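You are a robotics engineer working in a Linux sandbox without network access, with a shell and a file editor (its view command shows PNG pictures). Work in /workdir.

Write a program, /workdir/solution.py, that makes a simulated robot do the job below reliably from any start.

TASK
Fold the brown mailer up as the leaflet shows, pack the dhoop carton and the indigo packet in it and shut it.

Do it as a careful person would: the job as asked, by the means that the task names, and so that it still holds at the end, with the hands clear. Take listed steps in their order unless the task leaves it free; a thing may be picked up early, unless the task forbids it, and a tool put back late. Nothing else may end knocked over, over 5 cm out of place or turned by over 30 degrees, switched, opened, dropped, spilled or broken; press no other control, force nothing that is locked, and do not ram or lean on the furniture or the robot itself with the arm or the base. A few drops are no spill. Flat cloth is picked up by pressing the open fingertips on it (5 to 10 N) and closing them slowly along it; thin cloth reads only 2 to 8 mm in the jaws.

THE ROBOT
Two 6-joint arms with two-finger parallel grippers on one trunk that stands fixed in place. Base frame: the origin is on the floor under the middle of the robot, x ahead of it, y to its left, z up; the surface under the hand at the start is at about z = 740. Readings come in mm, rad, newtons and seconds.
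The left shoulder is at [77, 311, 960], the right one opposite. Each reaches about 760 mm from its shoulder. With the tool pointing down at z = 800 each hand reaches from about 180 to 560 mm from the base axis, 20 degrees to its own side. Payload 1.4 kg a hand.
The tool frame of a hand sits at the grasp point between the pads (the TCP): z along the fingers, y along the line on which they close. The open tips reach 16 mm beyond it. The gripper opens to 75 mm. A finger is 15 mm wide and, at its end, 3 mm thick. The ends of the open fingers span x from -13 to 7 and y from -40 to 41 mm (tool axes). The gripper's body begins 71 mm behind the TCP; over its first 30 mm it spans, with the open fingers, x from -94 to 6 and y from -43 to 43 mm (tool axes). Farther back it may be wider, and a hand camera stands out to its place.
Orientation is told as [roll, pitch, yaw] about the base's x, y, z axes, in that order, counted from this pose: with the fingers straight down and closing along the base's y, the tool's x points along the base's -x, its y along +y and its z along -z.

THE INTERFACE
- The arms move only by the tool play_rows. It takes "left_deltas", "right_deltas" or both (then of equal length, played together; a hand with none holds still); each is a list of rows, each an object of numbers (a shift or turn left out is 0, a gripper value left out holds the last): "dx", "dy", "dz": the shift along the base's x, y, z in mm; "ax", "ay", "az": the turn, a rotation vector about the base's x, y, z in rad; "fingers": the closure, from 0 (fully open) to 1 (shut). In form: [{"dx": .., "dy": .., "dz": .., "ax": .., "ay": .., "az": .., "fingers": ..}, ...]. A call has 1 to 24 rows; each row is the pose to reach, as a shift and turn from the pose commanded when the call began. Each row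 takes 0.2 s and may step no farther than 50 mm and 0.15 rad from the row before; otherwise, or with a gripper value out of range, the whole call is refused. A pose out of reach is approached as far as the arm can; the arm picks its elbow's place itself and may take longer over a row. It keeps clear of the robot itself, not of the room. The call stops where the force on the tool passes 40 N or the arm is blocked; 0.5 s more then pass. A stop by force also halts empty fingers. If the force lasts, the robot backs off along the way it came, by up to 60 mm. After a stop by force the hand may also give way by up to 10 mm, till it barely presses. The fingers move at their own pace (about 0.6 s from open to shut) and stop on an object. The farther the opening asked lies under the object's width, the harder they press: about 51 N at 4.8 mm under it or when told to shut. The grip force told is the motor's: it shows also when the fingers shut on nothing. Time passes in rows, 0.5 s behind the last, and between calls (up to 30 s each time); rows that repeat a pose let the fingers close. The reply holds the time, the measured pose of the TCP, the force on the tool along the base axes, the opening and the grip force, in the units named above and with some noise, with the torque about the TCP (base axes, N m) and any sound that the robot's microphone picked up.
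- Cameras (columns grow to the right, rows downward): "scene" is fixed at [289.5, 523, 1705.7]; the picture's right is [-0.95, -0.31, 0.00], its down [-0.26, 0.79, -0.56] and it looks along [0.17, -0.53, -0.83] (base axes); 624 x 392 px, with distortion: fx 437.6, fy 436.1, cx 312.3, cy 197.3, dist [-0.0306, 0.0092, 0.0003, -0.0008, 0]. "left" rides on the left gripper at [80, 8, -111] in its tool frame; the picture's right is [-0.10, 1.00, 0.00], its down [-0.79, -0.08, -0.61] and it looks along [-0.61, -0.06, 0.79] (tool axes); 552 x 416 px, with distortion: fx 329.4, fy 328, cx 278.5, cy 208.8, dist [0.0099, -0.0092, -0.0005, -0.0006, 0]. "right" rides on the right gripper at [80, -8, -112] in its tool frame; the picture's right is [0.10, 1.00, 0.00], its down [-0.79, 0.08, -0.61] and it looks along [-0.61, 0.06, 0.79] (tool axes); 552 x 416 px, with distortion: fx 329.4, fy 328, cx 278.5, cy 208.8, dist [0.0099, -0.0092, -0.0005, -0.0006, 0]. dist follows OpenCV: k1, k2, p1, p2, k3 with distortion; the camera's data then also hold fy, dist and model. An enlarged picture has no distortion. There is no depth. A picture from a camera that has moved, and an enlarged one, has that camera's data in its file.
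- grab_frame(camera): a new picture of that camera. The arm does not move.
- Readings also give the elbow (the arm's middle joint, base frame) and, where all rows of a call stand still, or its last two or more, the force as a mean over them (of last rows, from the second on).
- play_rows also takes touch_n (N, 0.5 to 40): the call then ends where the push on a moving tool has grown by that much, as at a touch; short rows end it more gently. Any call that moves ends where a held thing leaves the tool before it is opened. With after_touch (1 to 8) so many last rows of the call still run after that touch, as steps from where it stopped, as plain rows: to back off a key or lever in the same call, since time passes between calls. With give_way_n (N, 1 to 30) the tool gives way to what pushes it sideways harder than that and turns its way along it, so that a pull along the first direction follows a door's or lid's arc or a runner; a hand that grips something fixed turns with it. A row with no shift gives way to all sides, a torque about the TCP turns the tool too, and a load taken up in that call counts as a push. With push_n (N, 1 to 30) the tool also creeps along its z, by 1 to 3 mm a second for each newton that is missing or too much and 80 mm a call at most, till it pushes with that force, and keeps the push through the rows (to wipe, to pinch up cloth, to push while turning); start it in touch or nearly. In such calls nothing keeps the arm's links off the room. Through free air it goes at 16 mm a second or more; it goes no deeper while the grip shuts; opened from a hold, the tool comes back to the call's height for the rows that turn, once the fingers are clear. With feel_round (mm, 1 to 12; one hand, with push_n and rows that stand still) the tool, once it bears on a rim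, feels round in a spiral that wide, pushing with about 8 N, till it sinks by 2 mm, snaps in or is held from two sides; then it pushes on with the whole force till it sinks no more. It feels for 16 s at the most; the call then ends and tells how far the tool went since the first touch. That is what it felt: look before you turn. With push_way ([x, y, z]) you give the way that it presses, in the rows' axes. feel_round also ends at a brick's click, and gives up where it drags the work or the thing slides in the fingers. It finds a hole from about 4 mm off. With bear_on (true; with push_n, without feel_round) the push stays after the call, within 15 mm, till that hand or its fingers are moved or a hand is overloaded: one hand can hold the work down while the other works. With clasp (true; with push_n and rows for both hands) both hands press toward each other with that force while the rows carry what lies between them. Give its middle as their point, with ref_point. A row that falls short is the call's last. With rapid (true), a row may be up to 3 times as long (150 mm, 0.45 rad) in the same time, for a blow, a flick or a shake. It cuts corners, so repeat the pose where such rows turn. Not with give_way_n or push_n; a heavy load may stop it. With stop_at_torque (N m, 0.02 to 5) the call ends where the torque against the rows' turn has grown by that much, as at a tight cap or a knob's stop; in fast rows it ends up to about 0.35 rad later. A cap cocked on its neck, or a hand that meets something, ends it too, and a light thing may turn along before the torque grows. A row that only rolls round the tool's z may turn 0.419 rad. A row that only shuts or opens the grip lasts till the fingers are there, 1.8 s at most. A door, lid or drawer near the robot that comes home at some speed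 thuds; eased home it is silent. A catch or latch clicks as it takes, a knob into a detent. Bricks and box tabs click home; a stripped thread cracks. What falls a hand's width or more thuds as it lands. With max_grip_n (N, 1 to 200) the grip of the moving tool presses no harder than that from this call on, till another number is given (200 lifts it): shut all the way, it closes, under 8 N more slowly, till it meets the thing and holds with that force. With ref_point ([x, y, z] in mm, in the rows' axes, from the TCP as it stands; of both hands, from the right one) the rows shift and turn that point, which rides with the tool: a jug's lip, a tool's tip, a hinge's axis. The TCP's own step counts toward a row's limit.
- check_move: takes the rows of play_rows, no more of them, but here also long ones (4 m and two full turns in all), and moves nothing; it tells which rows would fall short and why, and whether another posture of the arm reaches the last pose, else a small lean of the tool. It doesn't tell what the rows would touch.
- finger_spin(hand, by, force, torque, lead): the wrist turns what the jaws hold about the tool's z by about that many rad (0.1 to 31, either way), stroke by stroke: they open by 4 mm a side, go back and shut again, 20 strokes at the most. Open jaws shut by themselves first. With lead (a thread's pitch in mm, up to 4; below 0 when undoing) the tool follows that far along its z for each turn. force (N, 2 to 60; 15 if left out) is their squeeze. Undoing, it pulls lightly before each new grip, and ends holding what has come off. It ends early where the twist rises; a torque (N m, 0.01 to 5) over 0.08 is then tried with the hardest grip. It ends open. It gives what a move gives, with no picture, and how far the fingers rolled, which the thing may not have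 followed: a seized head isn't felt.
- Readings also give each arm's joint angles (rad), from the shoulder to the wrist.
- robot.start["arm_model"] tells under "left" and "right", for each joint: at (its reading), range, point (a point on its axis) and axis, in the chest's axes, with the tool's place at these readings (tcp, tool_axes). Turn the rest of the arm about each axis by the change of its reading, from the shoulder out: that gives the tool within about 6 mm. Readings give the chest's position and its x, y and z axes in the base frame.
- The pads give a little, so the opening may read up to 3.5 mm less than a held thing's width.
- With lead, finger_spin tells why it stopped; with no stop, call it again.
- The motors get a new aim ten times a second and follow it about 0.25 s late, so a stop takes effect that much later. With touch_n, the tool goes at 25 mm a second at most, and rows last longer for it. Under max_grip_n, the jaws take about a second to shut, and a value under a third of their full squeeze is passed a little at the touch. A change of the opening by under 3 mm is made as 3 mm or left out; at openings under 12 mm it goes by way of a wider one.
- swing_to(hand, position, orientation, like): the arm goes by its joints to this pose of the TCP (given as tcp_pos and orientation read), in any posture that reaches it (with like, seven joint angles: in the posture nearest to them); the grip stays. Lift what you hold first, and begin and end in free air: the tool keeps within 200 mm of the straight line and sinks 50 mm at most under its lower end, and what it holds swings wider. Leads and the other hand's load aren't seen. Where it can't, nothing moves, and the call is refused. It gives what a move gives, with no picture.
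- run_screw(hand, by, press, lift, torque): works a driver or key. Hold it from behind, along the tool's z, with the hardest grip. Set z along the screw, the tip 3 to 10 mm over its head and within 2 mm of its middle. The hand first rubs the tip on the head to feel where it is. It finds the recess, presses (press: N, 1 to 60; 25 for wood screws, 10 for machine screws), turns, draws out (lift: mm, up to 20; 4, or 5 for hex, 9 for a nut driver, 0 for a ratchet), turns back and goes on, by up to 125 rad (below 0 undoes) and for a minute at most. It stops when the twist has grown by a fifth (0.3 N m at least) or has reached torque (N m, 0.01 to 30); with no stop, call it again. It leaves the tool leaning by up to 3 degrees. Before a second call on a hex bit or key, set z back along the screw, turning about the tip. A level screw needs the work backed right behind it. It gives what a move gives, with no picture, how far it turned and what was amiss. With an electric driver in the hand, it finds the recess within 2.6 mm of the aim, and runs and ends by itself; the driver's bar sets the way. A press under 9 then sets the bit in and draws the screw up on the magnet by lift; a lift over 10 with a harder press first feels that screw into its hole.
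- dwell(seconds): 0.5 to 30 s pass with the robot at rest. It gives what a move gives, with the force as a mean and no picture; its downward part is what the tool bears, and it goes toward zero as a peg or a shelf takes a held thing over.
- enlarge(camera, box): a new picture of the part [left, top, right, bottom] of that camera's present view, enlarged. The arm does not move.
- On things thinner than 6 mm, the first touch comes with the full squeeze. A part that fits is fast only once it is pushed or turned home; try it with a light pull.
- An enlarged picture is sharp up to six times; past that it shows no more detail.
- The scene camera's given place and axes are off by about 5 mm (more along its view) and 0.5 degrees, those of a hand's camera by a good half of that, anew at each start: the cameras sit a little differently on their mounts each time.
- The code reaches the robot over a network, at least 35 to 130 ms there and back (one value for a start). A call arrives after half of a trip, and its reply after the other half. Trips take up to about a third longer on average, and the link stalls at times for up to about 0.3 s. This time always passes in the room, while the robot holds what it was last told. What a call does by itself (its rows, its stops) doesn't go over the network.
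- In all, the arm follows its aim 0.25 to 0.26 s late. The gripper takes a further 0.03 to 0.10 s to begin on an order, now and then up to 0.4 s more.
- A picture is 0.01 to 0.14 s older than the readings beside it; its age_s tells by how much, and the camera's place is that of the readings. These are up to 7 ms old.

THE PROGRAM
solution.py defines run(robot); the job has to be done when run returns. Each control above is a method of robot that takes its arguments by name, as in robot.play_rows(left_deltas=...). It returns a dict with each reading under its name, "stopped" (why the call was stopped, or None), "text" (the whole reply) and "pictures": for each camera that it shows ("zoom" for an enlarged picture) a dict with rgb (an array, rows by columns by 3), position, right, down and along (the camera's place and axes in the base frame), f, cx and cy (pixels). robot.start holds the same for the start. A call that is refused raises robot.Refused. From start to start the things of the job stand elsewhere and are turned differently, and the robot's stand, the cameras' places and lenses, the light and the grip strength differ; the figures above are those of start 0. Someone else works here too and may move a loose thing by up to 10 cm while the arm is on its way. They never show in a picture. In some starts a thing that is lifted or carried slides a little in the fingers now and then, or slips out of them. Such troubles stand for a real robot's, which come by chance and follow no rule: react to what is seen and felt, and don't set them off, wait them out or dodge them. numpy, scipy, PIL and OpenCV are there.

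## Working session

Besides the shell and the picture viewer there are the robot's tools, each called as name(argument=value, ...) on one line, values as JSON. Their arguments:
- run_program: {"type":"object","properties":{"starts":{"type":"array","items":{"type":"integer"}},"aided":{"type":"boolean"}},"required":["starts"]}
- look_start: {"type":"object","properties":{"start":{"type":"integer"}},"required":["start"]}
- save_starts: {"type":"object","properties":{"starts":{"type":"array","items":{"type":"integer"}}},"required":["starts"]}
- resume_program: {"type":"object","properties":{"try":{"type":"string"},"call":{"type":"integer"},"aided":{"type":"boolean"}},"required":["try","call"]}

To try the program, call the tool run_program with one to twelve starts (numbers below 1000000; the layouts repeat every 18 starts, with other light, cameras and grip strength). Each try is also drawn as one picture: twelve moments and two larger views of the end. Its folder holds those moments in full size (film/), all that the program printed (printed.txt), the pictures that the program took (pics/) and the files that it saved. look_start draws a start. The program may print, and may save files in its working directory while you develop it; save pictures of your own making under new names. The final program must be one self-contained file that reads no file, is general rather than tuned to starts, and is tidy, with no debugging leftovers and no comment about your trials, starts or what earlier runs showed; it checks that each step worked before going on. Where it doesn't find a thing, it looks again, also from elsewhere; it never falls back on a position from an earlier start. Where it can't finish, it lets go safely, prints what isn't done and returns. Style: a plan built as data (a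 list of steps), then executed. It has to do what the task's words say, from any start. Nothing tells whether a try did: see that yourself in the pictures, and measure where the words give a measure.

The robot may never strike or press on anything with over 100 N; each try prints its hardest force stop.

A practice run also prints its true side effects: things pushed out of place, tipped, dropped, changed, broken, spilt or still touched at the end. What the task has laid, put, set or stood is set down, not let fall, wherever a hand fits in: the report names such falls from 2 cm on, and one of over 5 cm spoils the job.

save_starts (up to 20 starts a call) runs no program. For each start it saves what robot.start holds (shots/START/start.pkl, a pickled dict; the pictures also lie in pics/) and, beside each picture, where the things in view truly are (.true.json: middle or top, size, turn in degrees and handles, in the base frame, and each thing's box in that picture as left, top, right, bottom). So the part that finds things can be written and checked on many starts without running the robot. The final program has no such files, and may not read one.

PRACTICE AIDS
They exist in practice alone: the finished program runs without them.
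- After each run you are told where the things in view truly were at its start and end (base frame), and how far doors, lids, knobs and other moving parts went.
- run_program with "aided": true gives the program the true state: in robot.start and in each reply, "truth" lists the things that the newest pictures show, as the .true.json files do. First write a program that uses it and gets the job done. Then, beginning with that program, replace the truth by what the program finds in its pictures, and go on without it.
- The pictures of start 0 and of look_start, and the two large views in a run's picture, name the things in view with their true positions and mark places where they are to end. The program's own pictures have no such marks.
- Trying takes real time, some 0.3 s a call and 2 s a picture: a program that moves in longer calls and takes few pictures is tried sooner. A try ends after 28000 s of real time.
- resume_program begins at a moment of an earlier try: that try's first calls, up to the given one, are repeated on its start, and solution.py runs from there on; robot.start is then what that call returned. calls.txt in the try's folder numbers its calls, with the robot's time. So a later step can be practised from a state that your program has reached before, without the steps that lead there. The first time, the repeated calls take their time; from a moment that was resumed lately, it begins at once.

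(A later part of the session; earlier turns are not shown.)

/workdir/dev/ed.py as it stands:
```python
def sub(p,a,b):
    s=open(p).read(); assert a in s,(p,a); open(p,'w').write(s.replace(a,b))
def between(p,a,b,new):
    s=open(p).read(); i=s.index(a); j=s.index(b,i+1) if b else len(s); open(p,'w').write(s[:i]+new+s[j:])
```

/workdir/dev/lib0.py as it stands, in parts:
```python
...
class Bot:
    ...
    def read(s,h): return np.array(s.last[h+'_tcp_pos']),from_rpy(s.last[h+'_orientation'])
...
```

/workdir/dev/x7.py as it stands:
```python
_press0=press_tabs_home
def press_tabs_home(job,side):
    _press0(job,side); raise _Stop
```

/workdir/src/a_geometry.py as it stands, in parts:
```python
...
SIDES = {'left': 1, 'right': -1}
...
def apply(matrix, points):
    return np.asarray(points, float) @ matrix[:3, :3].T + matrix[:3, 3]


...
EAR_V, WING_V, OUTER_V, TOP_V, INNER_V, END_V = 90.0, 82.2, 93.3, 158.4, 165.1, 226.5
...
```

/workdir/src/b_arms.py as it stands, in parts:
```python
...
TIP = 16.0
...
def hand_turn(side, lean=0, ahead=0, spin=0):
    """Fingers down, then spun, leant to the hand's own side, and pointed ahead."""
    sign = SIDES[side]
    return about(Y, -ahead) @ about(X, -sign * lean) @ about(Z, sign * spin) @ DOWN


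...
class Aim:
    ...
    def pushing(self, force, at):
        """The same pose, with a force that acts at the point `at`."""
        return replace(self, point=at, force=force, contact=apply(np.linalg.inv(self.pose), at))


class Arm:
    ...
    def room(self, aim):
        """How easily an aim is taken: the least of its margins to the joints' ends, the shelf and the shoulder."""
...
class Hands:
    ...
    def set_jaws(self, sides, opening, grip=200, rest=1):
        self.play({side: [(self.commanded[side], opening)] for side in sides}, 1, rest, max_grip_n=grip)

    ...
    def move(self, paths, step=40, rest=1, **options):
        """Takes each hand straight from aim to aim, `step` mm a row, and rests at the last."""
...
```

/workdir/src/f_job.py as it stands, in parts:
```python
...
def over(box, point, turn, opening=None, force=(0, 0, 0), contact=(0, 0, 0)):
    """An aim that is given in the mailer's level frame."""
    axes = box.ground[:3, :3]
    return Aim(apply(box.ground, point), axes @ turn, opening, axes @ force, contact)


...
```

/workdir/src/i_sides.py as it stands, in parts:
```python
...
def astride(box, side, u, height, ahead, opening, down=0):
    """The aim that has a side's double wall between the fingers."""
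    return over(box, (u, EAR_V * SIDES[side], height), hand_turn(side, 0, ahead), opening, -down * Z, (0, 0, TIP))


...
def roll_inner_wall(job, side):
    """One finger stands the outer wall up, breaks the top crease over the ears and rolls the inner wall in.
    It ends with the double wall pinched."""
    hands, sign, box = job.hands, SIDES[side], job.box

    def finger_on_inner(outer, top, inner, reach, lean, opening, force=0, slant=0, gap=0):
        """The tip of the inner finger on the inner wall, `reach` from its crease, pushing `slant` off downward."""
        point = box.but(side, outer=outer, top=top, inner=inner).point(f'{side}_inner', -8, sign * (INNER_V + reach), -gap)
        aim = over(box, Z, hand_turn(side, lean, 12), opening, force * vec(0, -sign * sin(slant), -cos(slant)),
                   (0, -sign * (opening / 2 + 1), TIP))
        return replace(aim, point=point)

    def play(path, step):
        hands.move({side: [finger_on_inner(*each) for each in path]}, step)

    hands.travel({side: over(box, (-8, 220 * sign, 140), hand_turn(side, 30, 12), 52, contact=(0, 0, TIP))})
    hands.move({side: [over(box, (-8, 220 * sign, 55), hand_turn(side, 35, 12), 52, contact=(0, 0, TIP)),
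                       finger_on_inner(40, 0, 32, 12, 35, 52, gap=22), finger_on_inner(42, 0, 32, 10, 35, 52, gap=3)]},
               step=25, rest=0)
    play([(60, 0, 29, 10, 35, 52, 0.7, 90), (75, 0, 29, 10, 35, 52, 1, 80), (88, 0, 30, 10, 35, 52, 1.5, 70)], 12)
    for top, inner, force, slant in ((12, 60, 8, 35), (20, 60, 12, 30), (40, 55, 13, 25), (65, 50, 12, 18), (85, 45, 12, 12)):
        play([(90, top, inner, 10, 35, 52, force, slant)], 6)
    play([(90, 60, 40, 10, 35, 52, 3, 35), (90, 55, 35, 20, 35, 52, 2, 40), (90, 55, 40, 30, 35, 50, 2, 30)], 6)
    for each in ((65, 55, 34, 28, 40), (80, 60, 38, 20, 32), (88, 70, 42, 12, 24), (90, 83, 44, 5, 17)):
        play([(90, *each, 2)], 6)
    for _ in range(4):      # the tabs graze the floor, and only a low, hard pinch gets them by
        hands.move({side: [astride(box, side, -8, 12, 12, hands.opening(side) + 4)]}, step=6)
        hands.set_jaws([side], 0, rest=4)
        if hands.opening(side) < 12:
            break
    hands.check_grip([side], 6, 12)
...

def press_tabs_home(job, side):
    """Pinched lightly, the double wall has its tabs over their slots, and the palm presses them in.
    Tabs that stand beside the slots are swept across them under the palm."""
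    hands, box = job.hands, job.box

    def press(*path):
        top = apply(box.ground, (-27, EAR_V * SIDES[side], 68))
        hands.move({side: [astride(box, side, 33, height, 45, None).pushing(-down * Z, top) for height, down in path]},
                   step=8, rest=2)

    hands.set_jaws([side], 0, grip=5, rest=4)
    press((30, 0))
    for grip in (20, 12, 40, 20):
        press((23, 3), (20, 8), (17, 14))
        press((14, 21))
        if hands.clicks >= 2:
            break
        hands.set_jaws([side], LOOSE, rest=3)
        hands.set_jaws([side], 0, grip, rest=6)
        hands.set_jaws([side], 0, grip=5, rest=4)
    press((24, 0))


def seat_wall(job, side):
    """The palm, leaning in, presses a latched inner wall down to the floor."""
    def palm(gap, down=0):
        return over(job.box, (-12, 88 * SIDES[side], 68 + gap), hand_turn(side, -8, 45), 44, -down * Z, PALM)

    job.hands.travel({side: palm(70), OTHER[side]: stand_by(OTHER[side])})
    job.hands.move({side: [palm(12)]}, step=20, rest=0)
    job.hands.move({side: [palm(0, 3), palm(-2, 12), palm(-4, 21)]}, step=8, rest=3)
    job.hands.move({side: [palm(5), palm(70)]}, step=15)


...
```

resume_program(try="runs/089_start28", call=247, aided=true)

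```text
start 28: the program ran to its end; ended at 548 s after 46 calls; force stops 0; side effects: order box right front ear is still touched; order box right back ear is still touched; order box left side is still touched; order box left inner is still touched; order box front is still touched; order box left roll is still touched; picture: runs/091_start28/film.png
truly, at the start (base frame, mm): brown mailer middle [333.0, -95.0, 741.0], turned -120.0 degrees; dhoop carton middle [526.0, 168.0, 749.0], turned -130.0 degrees; brown mailer inside top [337.0, -97.0, 743.0], turned -120.0 degrees; indigo packet middle [453.0, -432.0, 751.0], turned 76.0 degrees; brown mailer left front ear middle [315.0, 48.0, 741.0], turned to -0.0 degrees (shut 90.0, open 0.0); brown mailer front wall middle [257.0, -51.0, 741.0], turned to 0.0 degrees (shut 90.0, open 0.0); brown mailer left outer wall middle [396.0, 14.0, 741.0], turned to -0.0 degrees (shut 90.0, open 0.0); brown mailer left wall top middle [414.0, 45.0, 741.0], turned to 0.0 degrees (shut 90.0, open 0.0); brown mailer left inner wall middle [432.0, 75.0, 741.0], turned to 0.0 degrees (shut 90.0, open 0.0); brown mailer right front ear middle [200.0, -151.0, 741.0], turned to -0.0 degrees (shut 90.0, open 0.0); brown mailer left back ear middle [467.0, -40.0, 741.0], turned to 0.0 degrees (shut 90.0, open 0.0); brown mailer back wall middle [411.0, -140.0, 741.0], turned to -0.0 degrees (shut 90.0, open 0.0); brown mailer right inner wall middle [235.0, -266.0, 741.0], turned to 0.0 degrees (shut 90.0, open 0.0); brown mailer right outer wall middle [270.0, -205.0, 741.0], turned to -0.0 degrees (shut 90.0, open 0.0); brown mailer right wall top middle [252.0, -236.0, 741.0], turned to 0.0 degrees (shut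 90.0, open 0.0); brown mailer right back ear middle [352.0, -239.0, 741.0], turned to 0.0 degrees (shut 90.0, open 0.0)
truly, at the end (base frame, mm): brown mailer middle [414.0, -57.0, 742.0], turned -89.0 degrees; dhoop carton middle [526.0, 168.0, 749.0], turned -130.0 degrees; brown mailer inside top [418.0, -57.0, 744.0], turned -89.0 degrees; indigo packet middle [453.0, -432.0, 751.0], turned 76.0 degrees; brown mailer left outer wall middle [412.0, 36.0, 775.0], turned to 90.3 degrees (shut 90.0, open 0.0); brown mailer left inner wall middle [413.0, 29.0, 777.0], turned to 110.0 degrees (shut 90.0, open 0.0); brown mailer left front ear middle [379.0, 32.0, 775.0], turned to 89.8 degrees (shut 90.0, open 0.0); brown mailer right front ear middle [383.0, -149.0, 775.0], turned to 87.2 degrees (shut 90.0, open 0.0); brown mailer right outer wall middle [417.0, -183.0, 742.0], turned to -0.2 degrees (shut 90.0, open 0.0); brown mailer right back ear middle [450.0, -147.0, 775.0], turned to 88.2 degrees (shut 90.0, open 0.0); brown mailer left back ear middle [446.0, 33.0, 775.0], turned to 89.8 degrees (shut 90.0, open 0.0); brown mailer left wall top middle [413.0, 32.0, 808.0], turned to 70.1 degrees (shut 90.0, open 0.0); brown mailer right wall top middle [418.0, -219.0, 742.0], turned to 1.2 degrees (shut 90.0, open 0.0); brown mailer right inner wall middle [419.0, -248.0, 762.0], turned to 37.5 degrees (shut 90.0, open 0.0); brown mailer front wall middle [356.0, -59.0, 774.0], turned to 85.7 degrees (shut 90.0, open 0.0); brown mailer back wall middle [474.0, -56.0, 774.0], turned to 85.4 degrees (shut 90.0, open 0.0)
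truly, parts that move: brown mailer left front ear turns from 90 (shut) to 0 (open) degrees: -0 at the start, -0 to 90.4 on the way, 89.8 at the end; brown mailer front wall turns from 90 (shut) to 0 (open) degrees: 0 at the start, 0 to 86.2 on the way, 85.7 at the end; brown mailer left outer wall turns from 90 (shut) to 0 (open) degrees: -0 at the start, -0 to 90.4 on the way, 90.3 at the end; brown mailer left wall top turns from 90 (shut) to 0 (open) degrees: 0 at the start, 0 to 70.8 on the way, 70.1 at the end; brown mailer left inner wall turns from 90 (shut) to 0 (open) degrees: 0 at the start, 0 to 137.5 on the way, 110 at the end; brown mailer right front ear turns from 90 (shut) to 0 (open) degrees: -0 at the start, -0 to 87.6 on the way, 87.2 at the end; brown mailer left back ear turns from 90 (shut) to 0 (open) degrees: 0 at the start, 0 to 90.3 on the way, 89.8 at the end; brown mailer back wall turns from 90 (shut) to 0 (open) degrees: -0 at the start, -0 to 86.2 on the way, 85.4 at the end
```

```bash
cd /workdir && ./sm 091 | sed -E 's/ (rfe|rbe|ri|lfe|lbe|L)=[-0-9]+//g; s/[0-9]+,-[0-9]+,-?0 y[0-9.]+ p-?0 r-?0//; s/ e \[[^]]*\]//' | cut -c1-120 | head -30
```

```text
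== fold the left side wall call 199 t=406 real 0
-- live after call 247
249 press_tab l [-7,88,19] F [0,0,2] w9.0 g6 | F86.1 B86.2 z0 r-0 ltab v86.9 z4.2 o90.4 t59.4
251 press l [17,89,21] F [-1,-2,0] w9.0 g6 | F86.1 B86.1 z0 r-0 ltab v86.9 z4.1 o90.4 t60.1
253 press l [19,89,13] F [-4,0,18] w9.2 g4 | F86.1 B86.1 z0 r-0 ltab v86.9 z4.0 o90.3 t61.6
255 press l [18,89,11] F [-4,0,23] w9.5 g4 | F86.1 B86.0 z0 r-0 ltab v87.1 z3.0 o90.0 t70.8
257 press_tab l [16,87,9] F [-4,0,23] w13.5 g0 | F86.1 B86.0 z0 r-0 ltab v85.2 z3.2 o90.4 t68.7
259 press_tab l [17,88,9] F [-4,1,24] w9.0 g24 | F86.0 B85.9 z0 r-0 ltab v87.0 z3.1 o90.4 t69.4
261 press_tab l [17,88,9] F [-5,1,23] w8.8 g25 | F86.0 B85.9 z0 r-0 ltab v87.0 z3.1 o90.4 t69.4
263 press l [18,88,10] F [-5,1,16] w8.8 g24 | F86.0 B85.8 z0 r-0 ltab v87.0 z3.1 o90.3 t69.4
265 press l [17,88,9] F [-4,1,25] w8.8 g24 | F86.0 B85.8 z0 r-0 ltab v87.0 z3.1 o90.3 t69.5
267 press_tab l [17,87,9] F [-3,-1,23] w12.8 g0 | F86.0 B85.8 z0 r-0 ltab v85.9 z3.2 o89.8 t69.7
269 press_tab l [18,88,9] F [-5,2,24] w8.8 g29 | F85.9 B85.7 z0 r-0 ltab v87.0 z3.1 o90.3 t69.9
271 press_tab l [18,88,9] F [-4,1,24] w8.8 g30 | F85.9 B85.7 z0 r-0 ltab v87.0 z3.1 o90.3 t69.9
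273 press l [19,88,10] F [-4,0,15] w8.8 g29 | F85.9 B85.7 z0 r-0 ltab v87.1 z3.1 o90.2 t69.9
275 press l [18,88,9] F [-4,1,23] w8.8 g29 | F85.9 B85.7 z0 r-0 ltab v87.1 z3.1 o90.2 t69.9
277 press_tab l [18,87,9] F [-4,-1,23] w12.5 g0 | F85.9 B85.7 z0 r-0 ltab v85.9 z3.1 o89.8 t70.2
279 press_tab l [19,88,9] F [-4,0,23] w8.8 g37 | F85.8 B85.6 z0 r-0 ltab v87.1 z3.0 o90.3 t70.3
281 press_tab l [19,88,9] F [-3,0,22] w8.5 g36 | F85.8 B85.6 z0 r-0 ltab v87.1 z3.0 o90.3 t70.3
283 press l [20,87,10] F [-3,0,14] w8.5 g36 | F85.8 B85.6 z0 r-0 ltab v87.1 z3.0 o90.2 t70.3
285 press l [18,88,9] F [-4,1,25] w8.5 g36 | F85.8 B85.5 z0 r-0 ltab v87.1 z3.0 o90.2 t70.3
287 press_tab l [19,87,9] F [-4,2,22] w12.5 g0 | F85.8 B85.5 z0 r-0 ltab v85.8 z3.1 o89.8 t70.5
289 press_tab l [19,88,9] F [-3,0,21] w8.8 g29 | F85.7 B85.5 z0 r-0 ltab v87.1 z3.0 o90.3 t70.3
291 press_tab l [19,88,9] F [-3,1,22] w8.8 g30 | F85.7 B85.5 z0 r-0 ltab v87.1 z3.0 o90.3 t70.3
293 press l [22,87,14] F [-2,0,-2] w8.8 g29 | F85.7 B85.4 z0 r-0 ltab v87.1 z3.0 o90.3 t70.1
stopped
end real 203
```

```bash
cd /workdir && cat > /tmp/e.py <<'E'
exec(open('/workdir/dev/ed.py').read())
p='src/i_sides.py'
sub(p,"    Tabs that stand beside the slots are swept across them under the palm.","    Tabs that stand on the slots' edges are given a little more room.")
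between(p,"    for grip in (20, 12, 40, 20):","    press((24, 0))",'''    press((23, 3), (20, 8), (17, 14))
    press((14, 21))
    for opening in (11, 10.3, 11.7, 9.6, 12.4):
        if hands.clicks < 2:
            press((17, 14))
            hands.set_jaws([side], 16, rest=2)
            hands.set_jaws([side], opening, rest=3)
            press((12, 28))
''')
E
python3 /tmp/e.py; ./b "runs/089_start28:left side wall@247" spy=2 moves=1 tabs=1 +dev/x7.py
```

```text
resume runs/089_start28 247 fold the left side wall
```

resume_program(try="runs/089_start28", call=247, aided=true)

```text
start 28: the program ran to its end; ended at 547 s after 50 calls; force stops 0; side effects: order box right front ear is still touched; order box right back ear is still touched; order box left inner is still touched; order box left roll is still touched; picture: runs/092_start28/film.png
truly, at the start (base frame, mm): brown mailer middle [333.0, -95.0, 741.0], turned -120.0 degrees; dhoop carton middle [526.0, 168.0, 749.0], turned -130.0 degrees; brown mailer inside top [337.0, -97.0, 743.0], turned -120.0 degrees; indigo packet middle [453.0, -432.0, 751.0], turned 76.0 degrees; brown mailer left front ear middle [315.0, 48.0, 741.0], turned to -0.0 degrees (shut 90.0, open 0.0); brown mailer front wall middle [257.0, -51.0, 741.0], turned to 0.0 degrees (shut 90.0, open 0.0); brown mailer left outer wall middle [396.0, 14.0, 741.0], turned to -0.0 degrees (shut 90.0, open 0.0); brown mailer left wall top middle [414.0, 45.0, 741.0], turned to 0.0 degrees (shut 90.0, open 0.0); brown mailer left inner wall middle [432.0, 75.0, 741.0], turned to 0.0 degrees (shut 90.0, open 0.0); brown mailer right front ear middle [200.0, -151.0, 741.0], turned to -0.0 degrees (shut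 90.0, open 0.0); brown mailer left back ear middle [467.0, -40.0, 741.0], turned to 0.0 degrees (shut 90.0, open 0.0); brown mailer back wall middle [411.0, -140.0, 741.0], turned to -0.0 degrees (shut 90.0, open 0.0); brown mailer right inner wall middle [235.0, -266.0, 741.0], turned to 0.0 degrees (shut 90.0, open 0.0); brown mailer right outer wall middle [270.0, -205.0, 741.0], turned to -0.0 degrees (shut 90.0, open 0.0); brown mailer right wall top middle [252.0, -236.0, 741.0], turned to 0.0 degrees (shut 90.0, open 0.0); brown mailer right back ear middle [352.0, -239.0, 741.0], turned to 0.0 degrees (shut 90.0, open 0.0)
truly, at the end (base frame, mm): brown mailer middle [414.0, -57.0, 742.0], turned -89.0 degrees; dhoop carton middle [526.0, 168.0, 749.0], turned -130.0 degrees; brown mailer inside top [418.0, -57.0, 743.0], turned -89.0 degrees; indigo packet middle [453.0, -432.0, 751.0], turned 76.0 degrees; brown mailer left outer wall middle [412.0, 36.0, 774.0], turned to 90.0 degrees (shut 90.0, open 0.0); brown mailer left inner wall middle [412.0, 29.0, 778.0], turned to 113.2 degrees (shut 90.0, open 0.0); brown mailer left front ear middle [378.0, 32.0, 775.0], turned to 89.6 degrees (shut 90.0, open 0.0); brown mailer right front ear middle [381.0, -149.0, 775.0], turned to 86.6 degrees (shut 90.0, open 0.0); brown mailer right outer wall middle [416.0, -183.0, 742.0], turned to -0.1 degrees (shut 90.0, open 0.0); brown mailer right back ear middle [449.0, -148.0, 775.0], turned to 87.7 degrees (shut 90.0, open 0.0); brown mailer left back ear middle [446.0, 33.0, 775.0], turned to 89.6 degrees (shut 90.0, open 0.0); brown mailer left wall top middle [412.0, 33.0, 808.0], turned to 64.4 degrees (shut 90.0, open 0.0); brown mailer right wall top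 middle [416.0, -219.0, 742.0], turned to 1.2 degrees (shut 90.0, open 0.0); brown mailer right inner wall middle [417.0, -247.0, 762.0], turned to 37.5 degrees (shut 90.0, open 0.0); brown mailer front wall middle [355.0, -58.0, 774.0], turned to 85.6 degrees (shut 90.0, open 0.0); brown mailer back wall middle [473.0, -56.0, 775.0], turned to 85.5 degrees (shut 90.0, open 0.0)
truly, parts that move: brown mailer left front ear turns from 90 (shut) to 0 (open) degrees: -0 at the start, -0 to 90.8 on the way, 89.6 at the end; brown mailer front wall turns from 90 (shut) to 0 (open) degrees: 0 at the start, 0 to 86.2 on the way, 85.6 at the end; brown mailer left outer wall turns from 90 (shut) to 0 (open) degrees: -0 at the start, -0 to 90.4 on the way, 90 at the end; brown mailer left wall top turns from 90 (shut) to 0 (open) degrees: 0 at the start, 0 to 71.3 on the way, 64.4 at the end; brown mailer left inner wall turns from 90 (shut) to 0 (open) degrees: 0 at the start, 0 to 122.4 on the way, 113.2 at the end; brown mailer right front ear turns from 90 (shut) to 0 (open) degrees: -0 at the start, -0 to 87.6 on the way, 86.6 at the end; brown mailer left back ear turns from 90 (shut) to 0 (open) degrees: 0 at the start, 0 to 90.8 on the way, 89.6 at the end; brown mailer back wall turns from 90 (shut) to 0 (open) degrees: -0 at the start, -0 to 86.2 on the way, 85.5 at the end
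```

```bash
cd /workdir && ./sm 092 256 | sed -E 's/ (rfe|rbe|ri|lfe|lbe|L)=[-0-9]+//g; s/[0-9]+,-[0-9]+,-?0 y[0-9.]+ p-?0 r-?0//; s/ e \[[^]]*\]//' | cut -c1-120 | head -24
```

```text
257 press l [20,89,11] F [-4,0,16] w9.5 g5 | F86.1 B86.0 z0 r-0 ltab v87.1 z2.9 o90.2 t71.3
259 press_tab l [18,87,10] F [-3,0,16] w15.5 g0 | F86.1 B86.0 z0 r-0 ltab v85.3 z3.2 o90.4 t68.6
261 press_tab l [18,88,10] F [-4,1,16] w12.8 g7 | F86.1 B85.9 z0 r-0 ltab v85.4 z3.2 o90.4 t68.7
263 press l [13,92,2] F [-6,1,31] w12.2 g4 | F86.0 B85.9 z0 r-0 ltab v85.6 z3.2 o90.4 t68.7
265 press l [19,88,10] F [-5,2,14] w12.0 g3 | F86.0 B85.9 z0 r-0 ltab v85.6 z3.2 o90.4 t68.6
267 press_tab l [19,87,10] F [-4,1,15] w16.0 g0 | F86.0 B85.9 z0 r-0 ltab v81.8 z3.5 o89.6 t69.0
269 press_tab l [19,87,10] F [-5,2,17] w11.0 g6 | F85.9 B85.8 z0 r-0 ltab v85.3 z3.2 o90.4 t68.6
271 press l [14,91,2] F [-6,2,30] w11.0 g5 | F85.9 B85.8 z0 r-0 ltab v85.4 z3.2 o90.4 t68.7
273 press l [19,87,10] F [-4,1,16] w10.5 g3 | F85.8 B85.7 z0 r-0 ltab v85.9 z3.2 o90.4 t68.6
275 press_tab l [20,85,10] F [-2,0,15] w15.8 g1 | F85.8 B85.7 z0 r-0 ltab v81.3 z3.6 o89.6 t68.6
277 press_tab l [19,87,10] F [-4,0,15] w11.8 g1 | F85.8 B85.7 z0 r-0 ltab v85.7 z3.2 o89.9 t69.2
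279 press l [15,91,2] F [-6,1,30] w12.0 g1 | F85.8 B85.7 z0 r-0 ltab v85.7 z3.2 o89.9 t69.3
281 press l [20,87,11] F [-2,0,15] w11.8 g1 | F85.8 B85.6 z0 r-0 ltab v85.5 z3.2 o89.9 t69.2
283 press_tab l [20,86,10] F [-3,-2,14] w15.8 g0 | F85.8 B85.6 z0 r-0 ltab v81.3 z3.6 o89.6 t68.7
285 press_tab l [21,87,10] F [-4,0,14] w10.5 g4 | F85.7 B85.6 z0 r-0 ltab v87.0 z3.2 o90.2 t69.2
287 press l [15,92,2] F [-5,2,30] w10.0 g3 | F85.7 B85.6 z0 r-0 ltab v87.0 z3.1 o90.3 t70.0
289 press l [20,87,10] F [-4,2,14] w10.2 g4 | F85.6 B85.5 z0 r-0 ltab v87.1 z3.1 o90.3 t70.0
291 press_tab l [21,85,10] F [-3,0,15] w16.2 g0 | F85.6 B85.5 z0 r-0 ltab v85.9 z3.1 o89.8 t70.1
293 press_tab l [21,87,10] F [-3,0,14] w12.2 g0 | F85.6 B85.5 z0 r-0 ltab v85.8 z3.1 o90.0 t70.2
295 press l [15,91,2] F [-4,1,29] w12.2 g1 | F85.6 B85.5 z0 r-0 ltab v86.0 z3.0 o90.0 t70.5
297 press l [25,87,16] F [-1,-1,-1] w12.2 g1 | F85.6 B85.5 z0 r-0 ltab v84.5 z3.8 o90.0 t64.4
stopped
end real 196
```

```bash
cd /workdir
cat > /tmp/e.py <<'E'
exec(open('/workdir/dev/ed.py').read())
p='src/i_sides.py'
between(p,"def press_tabs_home","def seat_wall",'''def press_tabs_home(job, side):
    """Pinched lightly, the double wall has its tabs over their slots, and the palm presses them in."""
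    hands, box = job.hands, job.box

    def press(*path):
        top = apply(box.ground, (-27, EAR_V * SIDES[side], 68))
        hands.move({side: [astride(box, side, 33, height, 45, None).pushing(-down * Z, top) for height, down in path]},
                   step=8, rest=2)

    hands.set_jaws([side], 0, grip=5, rest=4)
    press((30, 0))
    press((23, 3), (20, 8), (17, 14))
    for height, down in ((14, 21), (13, 26), (12, 30)):
        if hands.clicks < 2 or down < 25:
            press((height, down))
    press((24, 0))


''')
between(p,"    hands.move({side: [over(box, (-8, 220 * sign, 55)","    play([(90, 60, 40, 10",'''    hands.move({side: [over(box, (-8, 220 * sign, 55), hand_turn(side, 35, 12), 52, contact=(0, 0, TIP)),
                       finger_on_inner(40, 0, 32, 9, 35, 52, gap=22), finger_on_inner(42, 0, 32, near, 35, 52, gap=3)]},
               step=25, rest=0)
    play([(60, 0, 29, near, 35, 52, 0.7, 90), (75, 0, 29, near, 35, 52, 1, 80), (88, 0, 30, near, 35, 52, 1.5, 70)], 12)
    for top, inner, force, slant in ((12, 60, 8, 35), (20, 60, 12, 30), (40, 55, 13, 25), (65, 50, 12, 18), (85, 45, 12, 12)):
        play([(90, top, inner, near, 35, 52, force, slant)], 6)
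''')
sub(p,'''    It ends with the double wall pinched."""
    hands, sign, box = job.hands, SIDES[side], job.box
''','''    It ends with the double wall pinched."""
    hands, sign, box = job.hands, SIDES[side], job.box
    near = 5.5      # any farther from the inner wall's crease, the finger would fold that one instead
''')
E
python3 /tmp/e.py; ./b "runs/089_start28:left side wall@229" spy=2 moves=1 tabs=1 +dev/x7.py
```

```text
resume runs/089_start28 229 fold the left side wall
```

resume_program(try="runs/089_start28", call=229, aided=true)

```text
start 28: the program ran to its end; ended at 503 s after 42 calls; force stops 0; side effects: order box is still touched; order box right front ear is still touched; order box right back ear is still touched; order box right side is still touched; order box left side is still touched; order box left inner is still touched; picture: runs/093_start28/film.png
truly, at the start (base frame, mm): brown mailer middle [333.0, -95.0, 741.0], turned -120.0 degrees; dhoop carton middle [526.0, 168.0, 749.0], turned -130.0 degrees; brown mailer inside top [337.0, -97.0, 743.0], turned -120.0 degrees; indigo packet middle [453.0, -432.0, 751.0], turned 76.0 degrees; brown mailer left front ear middle [315.0, 48.0, 741.0], turned to -0.0 degrees (shut 90.0, open 0.0); brown mailer front wall middle [257.0, -51.0, 741.0], turned to 0.0 degrees (shut 90.0, open 0.0); brown mailer left outer wall middle [396.0, 14.0, 741.0], turned to -0.0 degrees (shut 90.0, open 0.0); brown mailer left wall top middle [414.0, 45.0, 741.0], turned to 0.0 degrees (shut 90.0, open 0.0); brown mailer left inner wall middle [432.0, 75.0, 741.0], turned to 0.0 degrees (shut 90.0, open 0.0); brown mailer right front ear middle [200.0, -151.0, 741.0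], turned to -0.0 degrees (shut 90.0, open 0.0); brown mailer left back ear middle [467.0, -40.0, 741.0], turned to 0.0 degrees (shut 90.0, open 0.0); brown mailer back wall middle [411.0, -140.0, 741.0], turned to -0.0 degrees (shut 90.0, open 0.0); brown mailer right inner wall middle [235.0, -266.0, 741.0], turned to 0.0 degrees (shut 90.0, open 0.0); brown mailer right outer wall middle [270.0, -205.0, 741.0], turned to -0.0 degrees (shut 90.0, open 0.0); brown mailer right wall top middle [252.0, -236.0, 741.0], turned to 0.0 degrees (shut 90.0, open 0.0); brown mailer right back ear middle [352.0, -239.0, 741.0], turned to 0.0 degrees (shut 90.0, open 0.0)
truly, at the end (base frame, mm): brown mailer middle [408.0, -55.0, 742.0], turned -88.0 degrees; dhoop carton middle [526.0, 168.0, 749.0], turned -130.0 degrees; brown mailer inside top [412.0, -55.0, 743.0], turned -88.0 degrees; indigo packet middle [453.0, -432.0, 751.0], turned 76.0 degrees; brown mailer left outer wall middle [406.0, 38.0, 775.0], turned to 89.9 degrees (shut 90.0, open 0.0); brown mailer left inner wall middle [406.0, 31.0, 776.0], turned to 99.3 degrees (shut 90.0, open 0.0); brown mailer left front ear middle [372.0, 34.0, 775.0], turned to 89.5 degrees (shut 90.0, open 0.0); brown mailer right front ear middle [377.0, -147.0, 774.0], turned to 87.2 degrees (shut 90.0, open 0.0); brown mailer right outer wall middle [412.0, -181.0, 741.0], turned to 0.1 degrees (shut 90.0, open 0.0); brown mailer right back ear middle [444.0, -145.0, 774.0], turned to 88.3 degrees (shut 90.0, open 0.0); brown mailer left back ear middle [439.0, 36.0, 775.0], turned to 89.5 degrees (shut 90.0, open 0.0); brown mailer left wall top middle [406.0, 34.0, 807.0], turned to 81.0 degrees (shut 90.0, open 0.0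); brown mailer right wall top middle [413.0, -217.0, 742.0], turned to 1.2 degrees (shut 90.0, open 0.0); brown mailer right inner wall middle [413.0, -245.0, 762.0], turned to 37.5 degrees (shut 90.0, open 0.0); brown mailer front wall middle [350.0, -57.0, 774.0], turned to 86.2 degrees (shut 90.0, open 0.0); brown mailer back wall middle [467.0, -54.0, 774.0], turned to 86.1 degrees (shut 90.0, open 0.0)
truly, parts that move: brown mailer left front ear turns from 90 (shut) to 0 (open) degrees: -0 at the start, -0 to 90.5 on the way, 89.5 at the end; brown mailer front wall turns from 90 (shut) to 0 (open) degrees: 0 at the start, 0 to 86.2 on the way, 86.2 at the end; brown mailer left outer wall turns from 90 (shut) to 0 (open) degrees: -0 at the start, -0 to 90.4 on the way, 89.9 at the end; brown mailer left wall top turns from 90 (shut) to 0 (open) degrees: 0 at the start, 0 to 86.7 on the way, 81 at the end; brown mailer left inner wall turns from 90 (shut) to 0 (open) degrees: 0 at the start, 0 to 110.3 on the way, 99.3 at the end; brown mailer right front ear turns from 90 (shut) to 0 (open) degrees: -0 at the start, -0 to 87.6 on the way, 87.2 at the end; brown mailer left back ear turns from 90 (shut) to 0 (open) degrees: 0 at the start, 0 to 90.7 on the way, 89.5 at the end; brown mailer back wall turns from 90 (shut) to 0 (open) degrees: -0 at the start, -0 to 86.2 on the way, 86.1 at the end
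```

```bash
cd /workdir && cat > sm3 <<'E'
#!/bin/bash
cd /workdir; ./sm $1 $2 $3 | sed -E 's/ (rfe|rbe|lfe|lbe|L)=[-0-9]+//g; s/[0-9]+,-?[0-9]+,-?[0-9] y[-0-9.]+ p-?0 r-?[01]//; s/ e \[[^]]*\]//; s/ z-?0 r-?0//' | cut -c1-115 | head -${4:-24}
E
chmod +x sm3; ./sm3 093 234
```

```text
235 roll_inne l [-6,117,65] F [-1,2,0] w52.0 g0 |  F=86 B=86 lo=85 li=37 ri=38
237 roll_inne l [-7,108,61] F [0,5,7] w52.0 g0 |  F=86 B=86 lt=9 li=48 ri=38
239 roll_inne l [-7,107,59] F [-2,5,10] w52.2 g1 |  F=86 B=86 lt=15 li=56 ri=38
241 roll_inne l [-8,106,58] F [0,4,11] w52.2 g2 |  F=86 B=86 lt=24 li=58 ri=38
243 roll_inne l [-8,102,50] F [-1,0,8] w52.2 g2 |  F=86 B=86 lt=66 li=57 ri=38
245 roll_inne l [-7,103,46] F [1,0,8] w52.5 g2 |  F=86 B=86 lo=85 lt=69 li=63 ri=38
247 roll_inne l [-7,81,55] F [-1,1,1] w49.0 g0 |  F=86 B=86 lo=80 lt=54 li=51 ri=38
249 roll_inne l [-7,77,45] F [-2,1,2] w40.0 g1 |  F=86 B=86 lo=88 lt=65 li=58 ri=38
251 roll_inne l [-6,80,37] F [-1,0,3] w31.8 g1 | F86.2 B86.2 ltab v48.4 z17.6 o87.2 t75.4
253 roll_inne l [-6,83,29] F [2,-3,1] w24.5 g0 | F86.2 B86.2 ltab v64.1 z6.1 o88.7 t84.2
255 roll_inne l [-6,85,28] F [0,1,4] w18.0 g12 | F86.2 B86.2 ltab v71.0 z3.6 o89.0 t85.6
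257 roll_inne l [-6,83,19] F [-1,1,2] w22.2 g1 | F86.2 B86.2 ltab v70.2 z3.7 o89.0 t86.7
259 roll_inne l [-6,88,18] F [0,2,3] w8.5 g56 | F86.2 B86.2 ltab v87.1 z3.1 o90.0 t69.8
look 261 fold_side/roll_inner_wall q0.87 n215 err[-1.0 0.1 -1.0]  F=86 B=86 lt=70(-3) li=110(+7)(-6) ri=38
263 press_tab l [-9,89,19] F [1,1,3] w9.0 g9 | F86.2 B86.2 ltab v87.1 z3.1 o90.0 t69.8
265 press l [15,91,18] F [-2,-1,-1] w9.2 g7 | F86.2 B86.1 ltab v87.1 z2.7 o89.8 t73.4
267 press l [15,91,12] F [-5,0,16] w9.2 g6 | F86.2 B86.1 ltab v87.1 z2.0 o90.1 t79.2
>> 268 press/play_once heard: click, click
269 press l [14,91,10] F [-7,1,26] w9.2 g6 | F86.2 B86.1 ltab v87.1 z1.9 o90.3 t80.5
271 press l [18,90,14] F [-5,3,0] w9.2 g7 | F86.2 B86.1 ltab v87.0 z1.9 o89.9 t81.0
stopped
end real 162
```

```bash
cd /workdir; ls src dev; wc -l src/*.py
```

```text
dev:
arm.py
blank.py
box.py
cal.py
cal2.py
cal3.py
clampfit.py
core.py
dry.py
dry2.py
dryitems.py
e1.py
e10.py
e11.py
e12.py
e13.py
e14.py
e15.py
e16.py
e17.py
e18.py
e19.py
e2.py
e3.py
e4.py
e5.py
e6.py
e7.py
e8.py
e9.py
ed.py
fitcol.py
g.py
geo.py
it.py
itreg.py
last_experiment.py
lib0.py
lib1.py
mont.py
probe_arm.pkl
probe_body.pkl
recal.py
rect.py
scan.py
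seq.py
settle.py
stop_on_trouble.py
wrap.py
x1.py
x2.py
x3.py
x4.py
x5.py
x6.py
x7.py

src:
a_geometry.py
b_arms.py
c_vision.py
d_calibration.py
e_items.py
f_job.py
g_survey.py
h_walls.py
i_sides.py
j_pack.py
k_lid.py
z_plan.py
  185 src/a_geometry.py
  332 src/b_arms.py
  269 src/c_vision.py
   68 src/d_calibration.py
   88 src/e_items.py
  145 src/f_job.py
   62 src/g_survey.py
  190 src/h_walls.py
  181 src/i_sides.py
  207 src/j_pack.py
  196 src/k_lid.py
   93 src/z_plan.py
 2016 total
```

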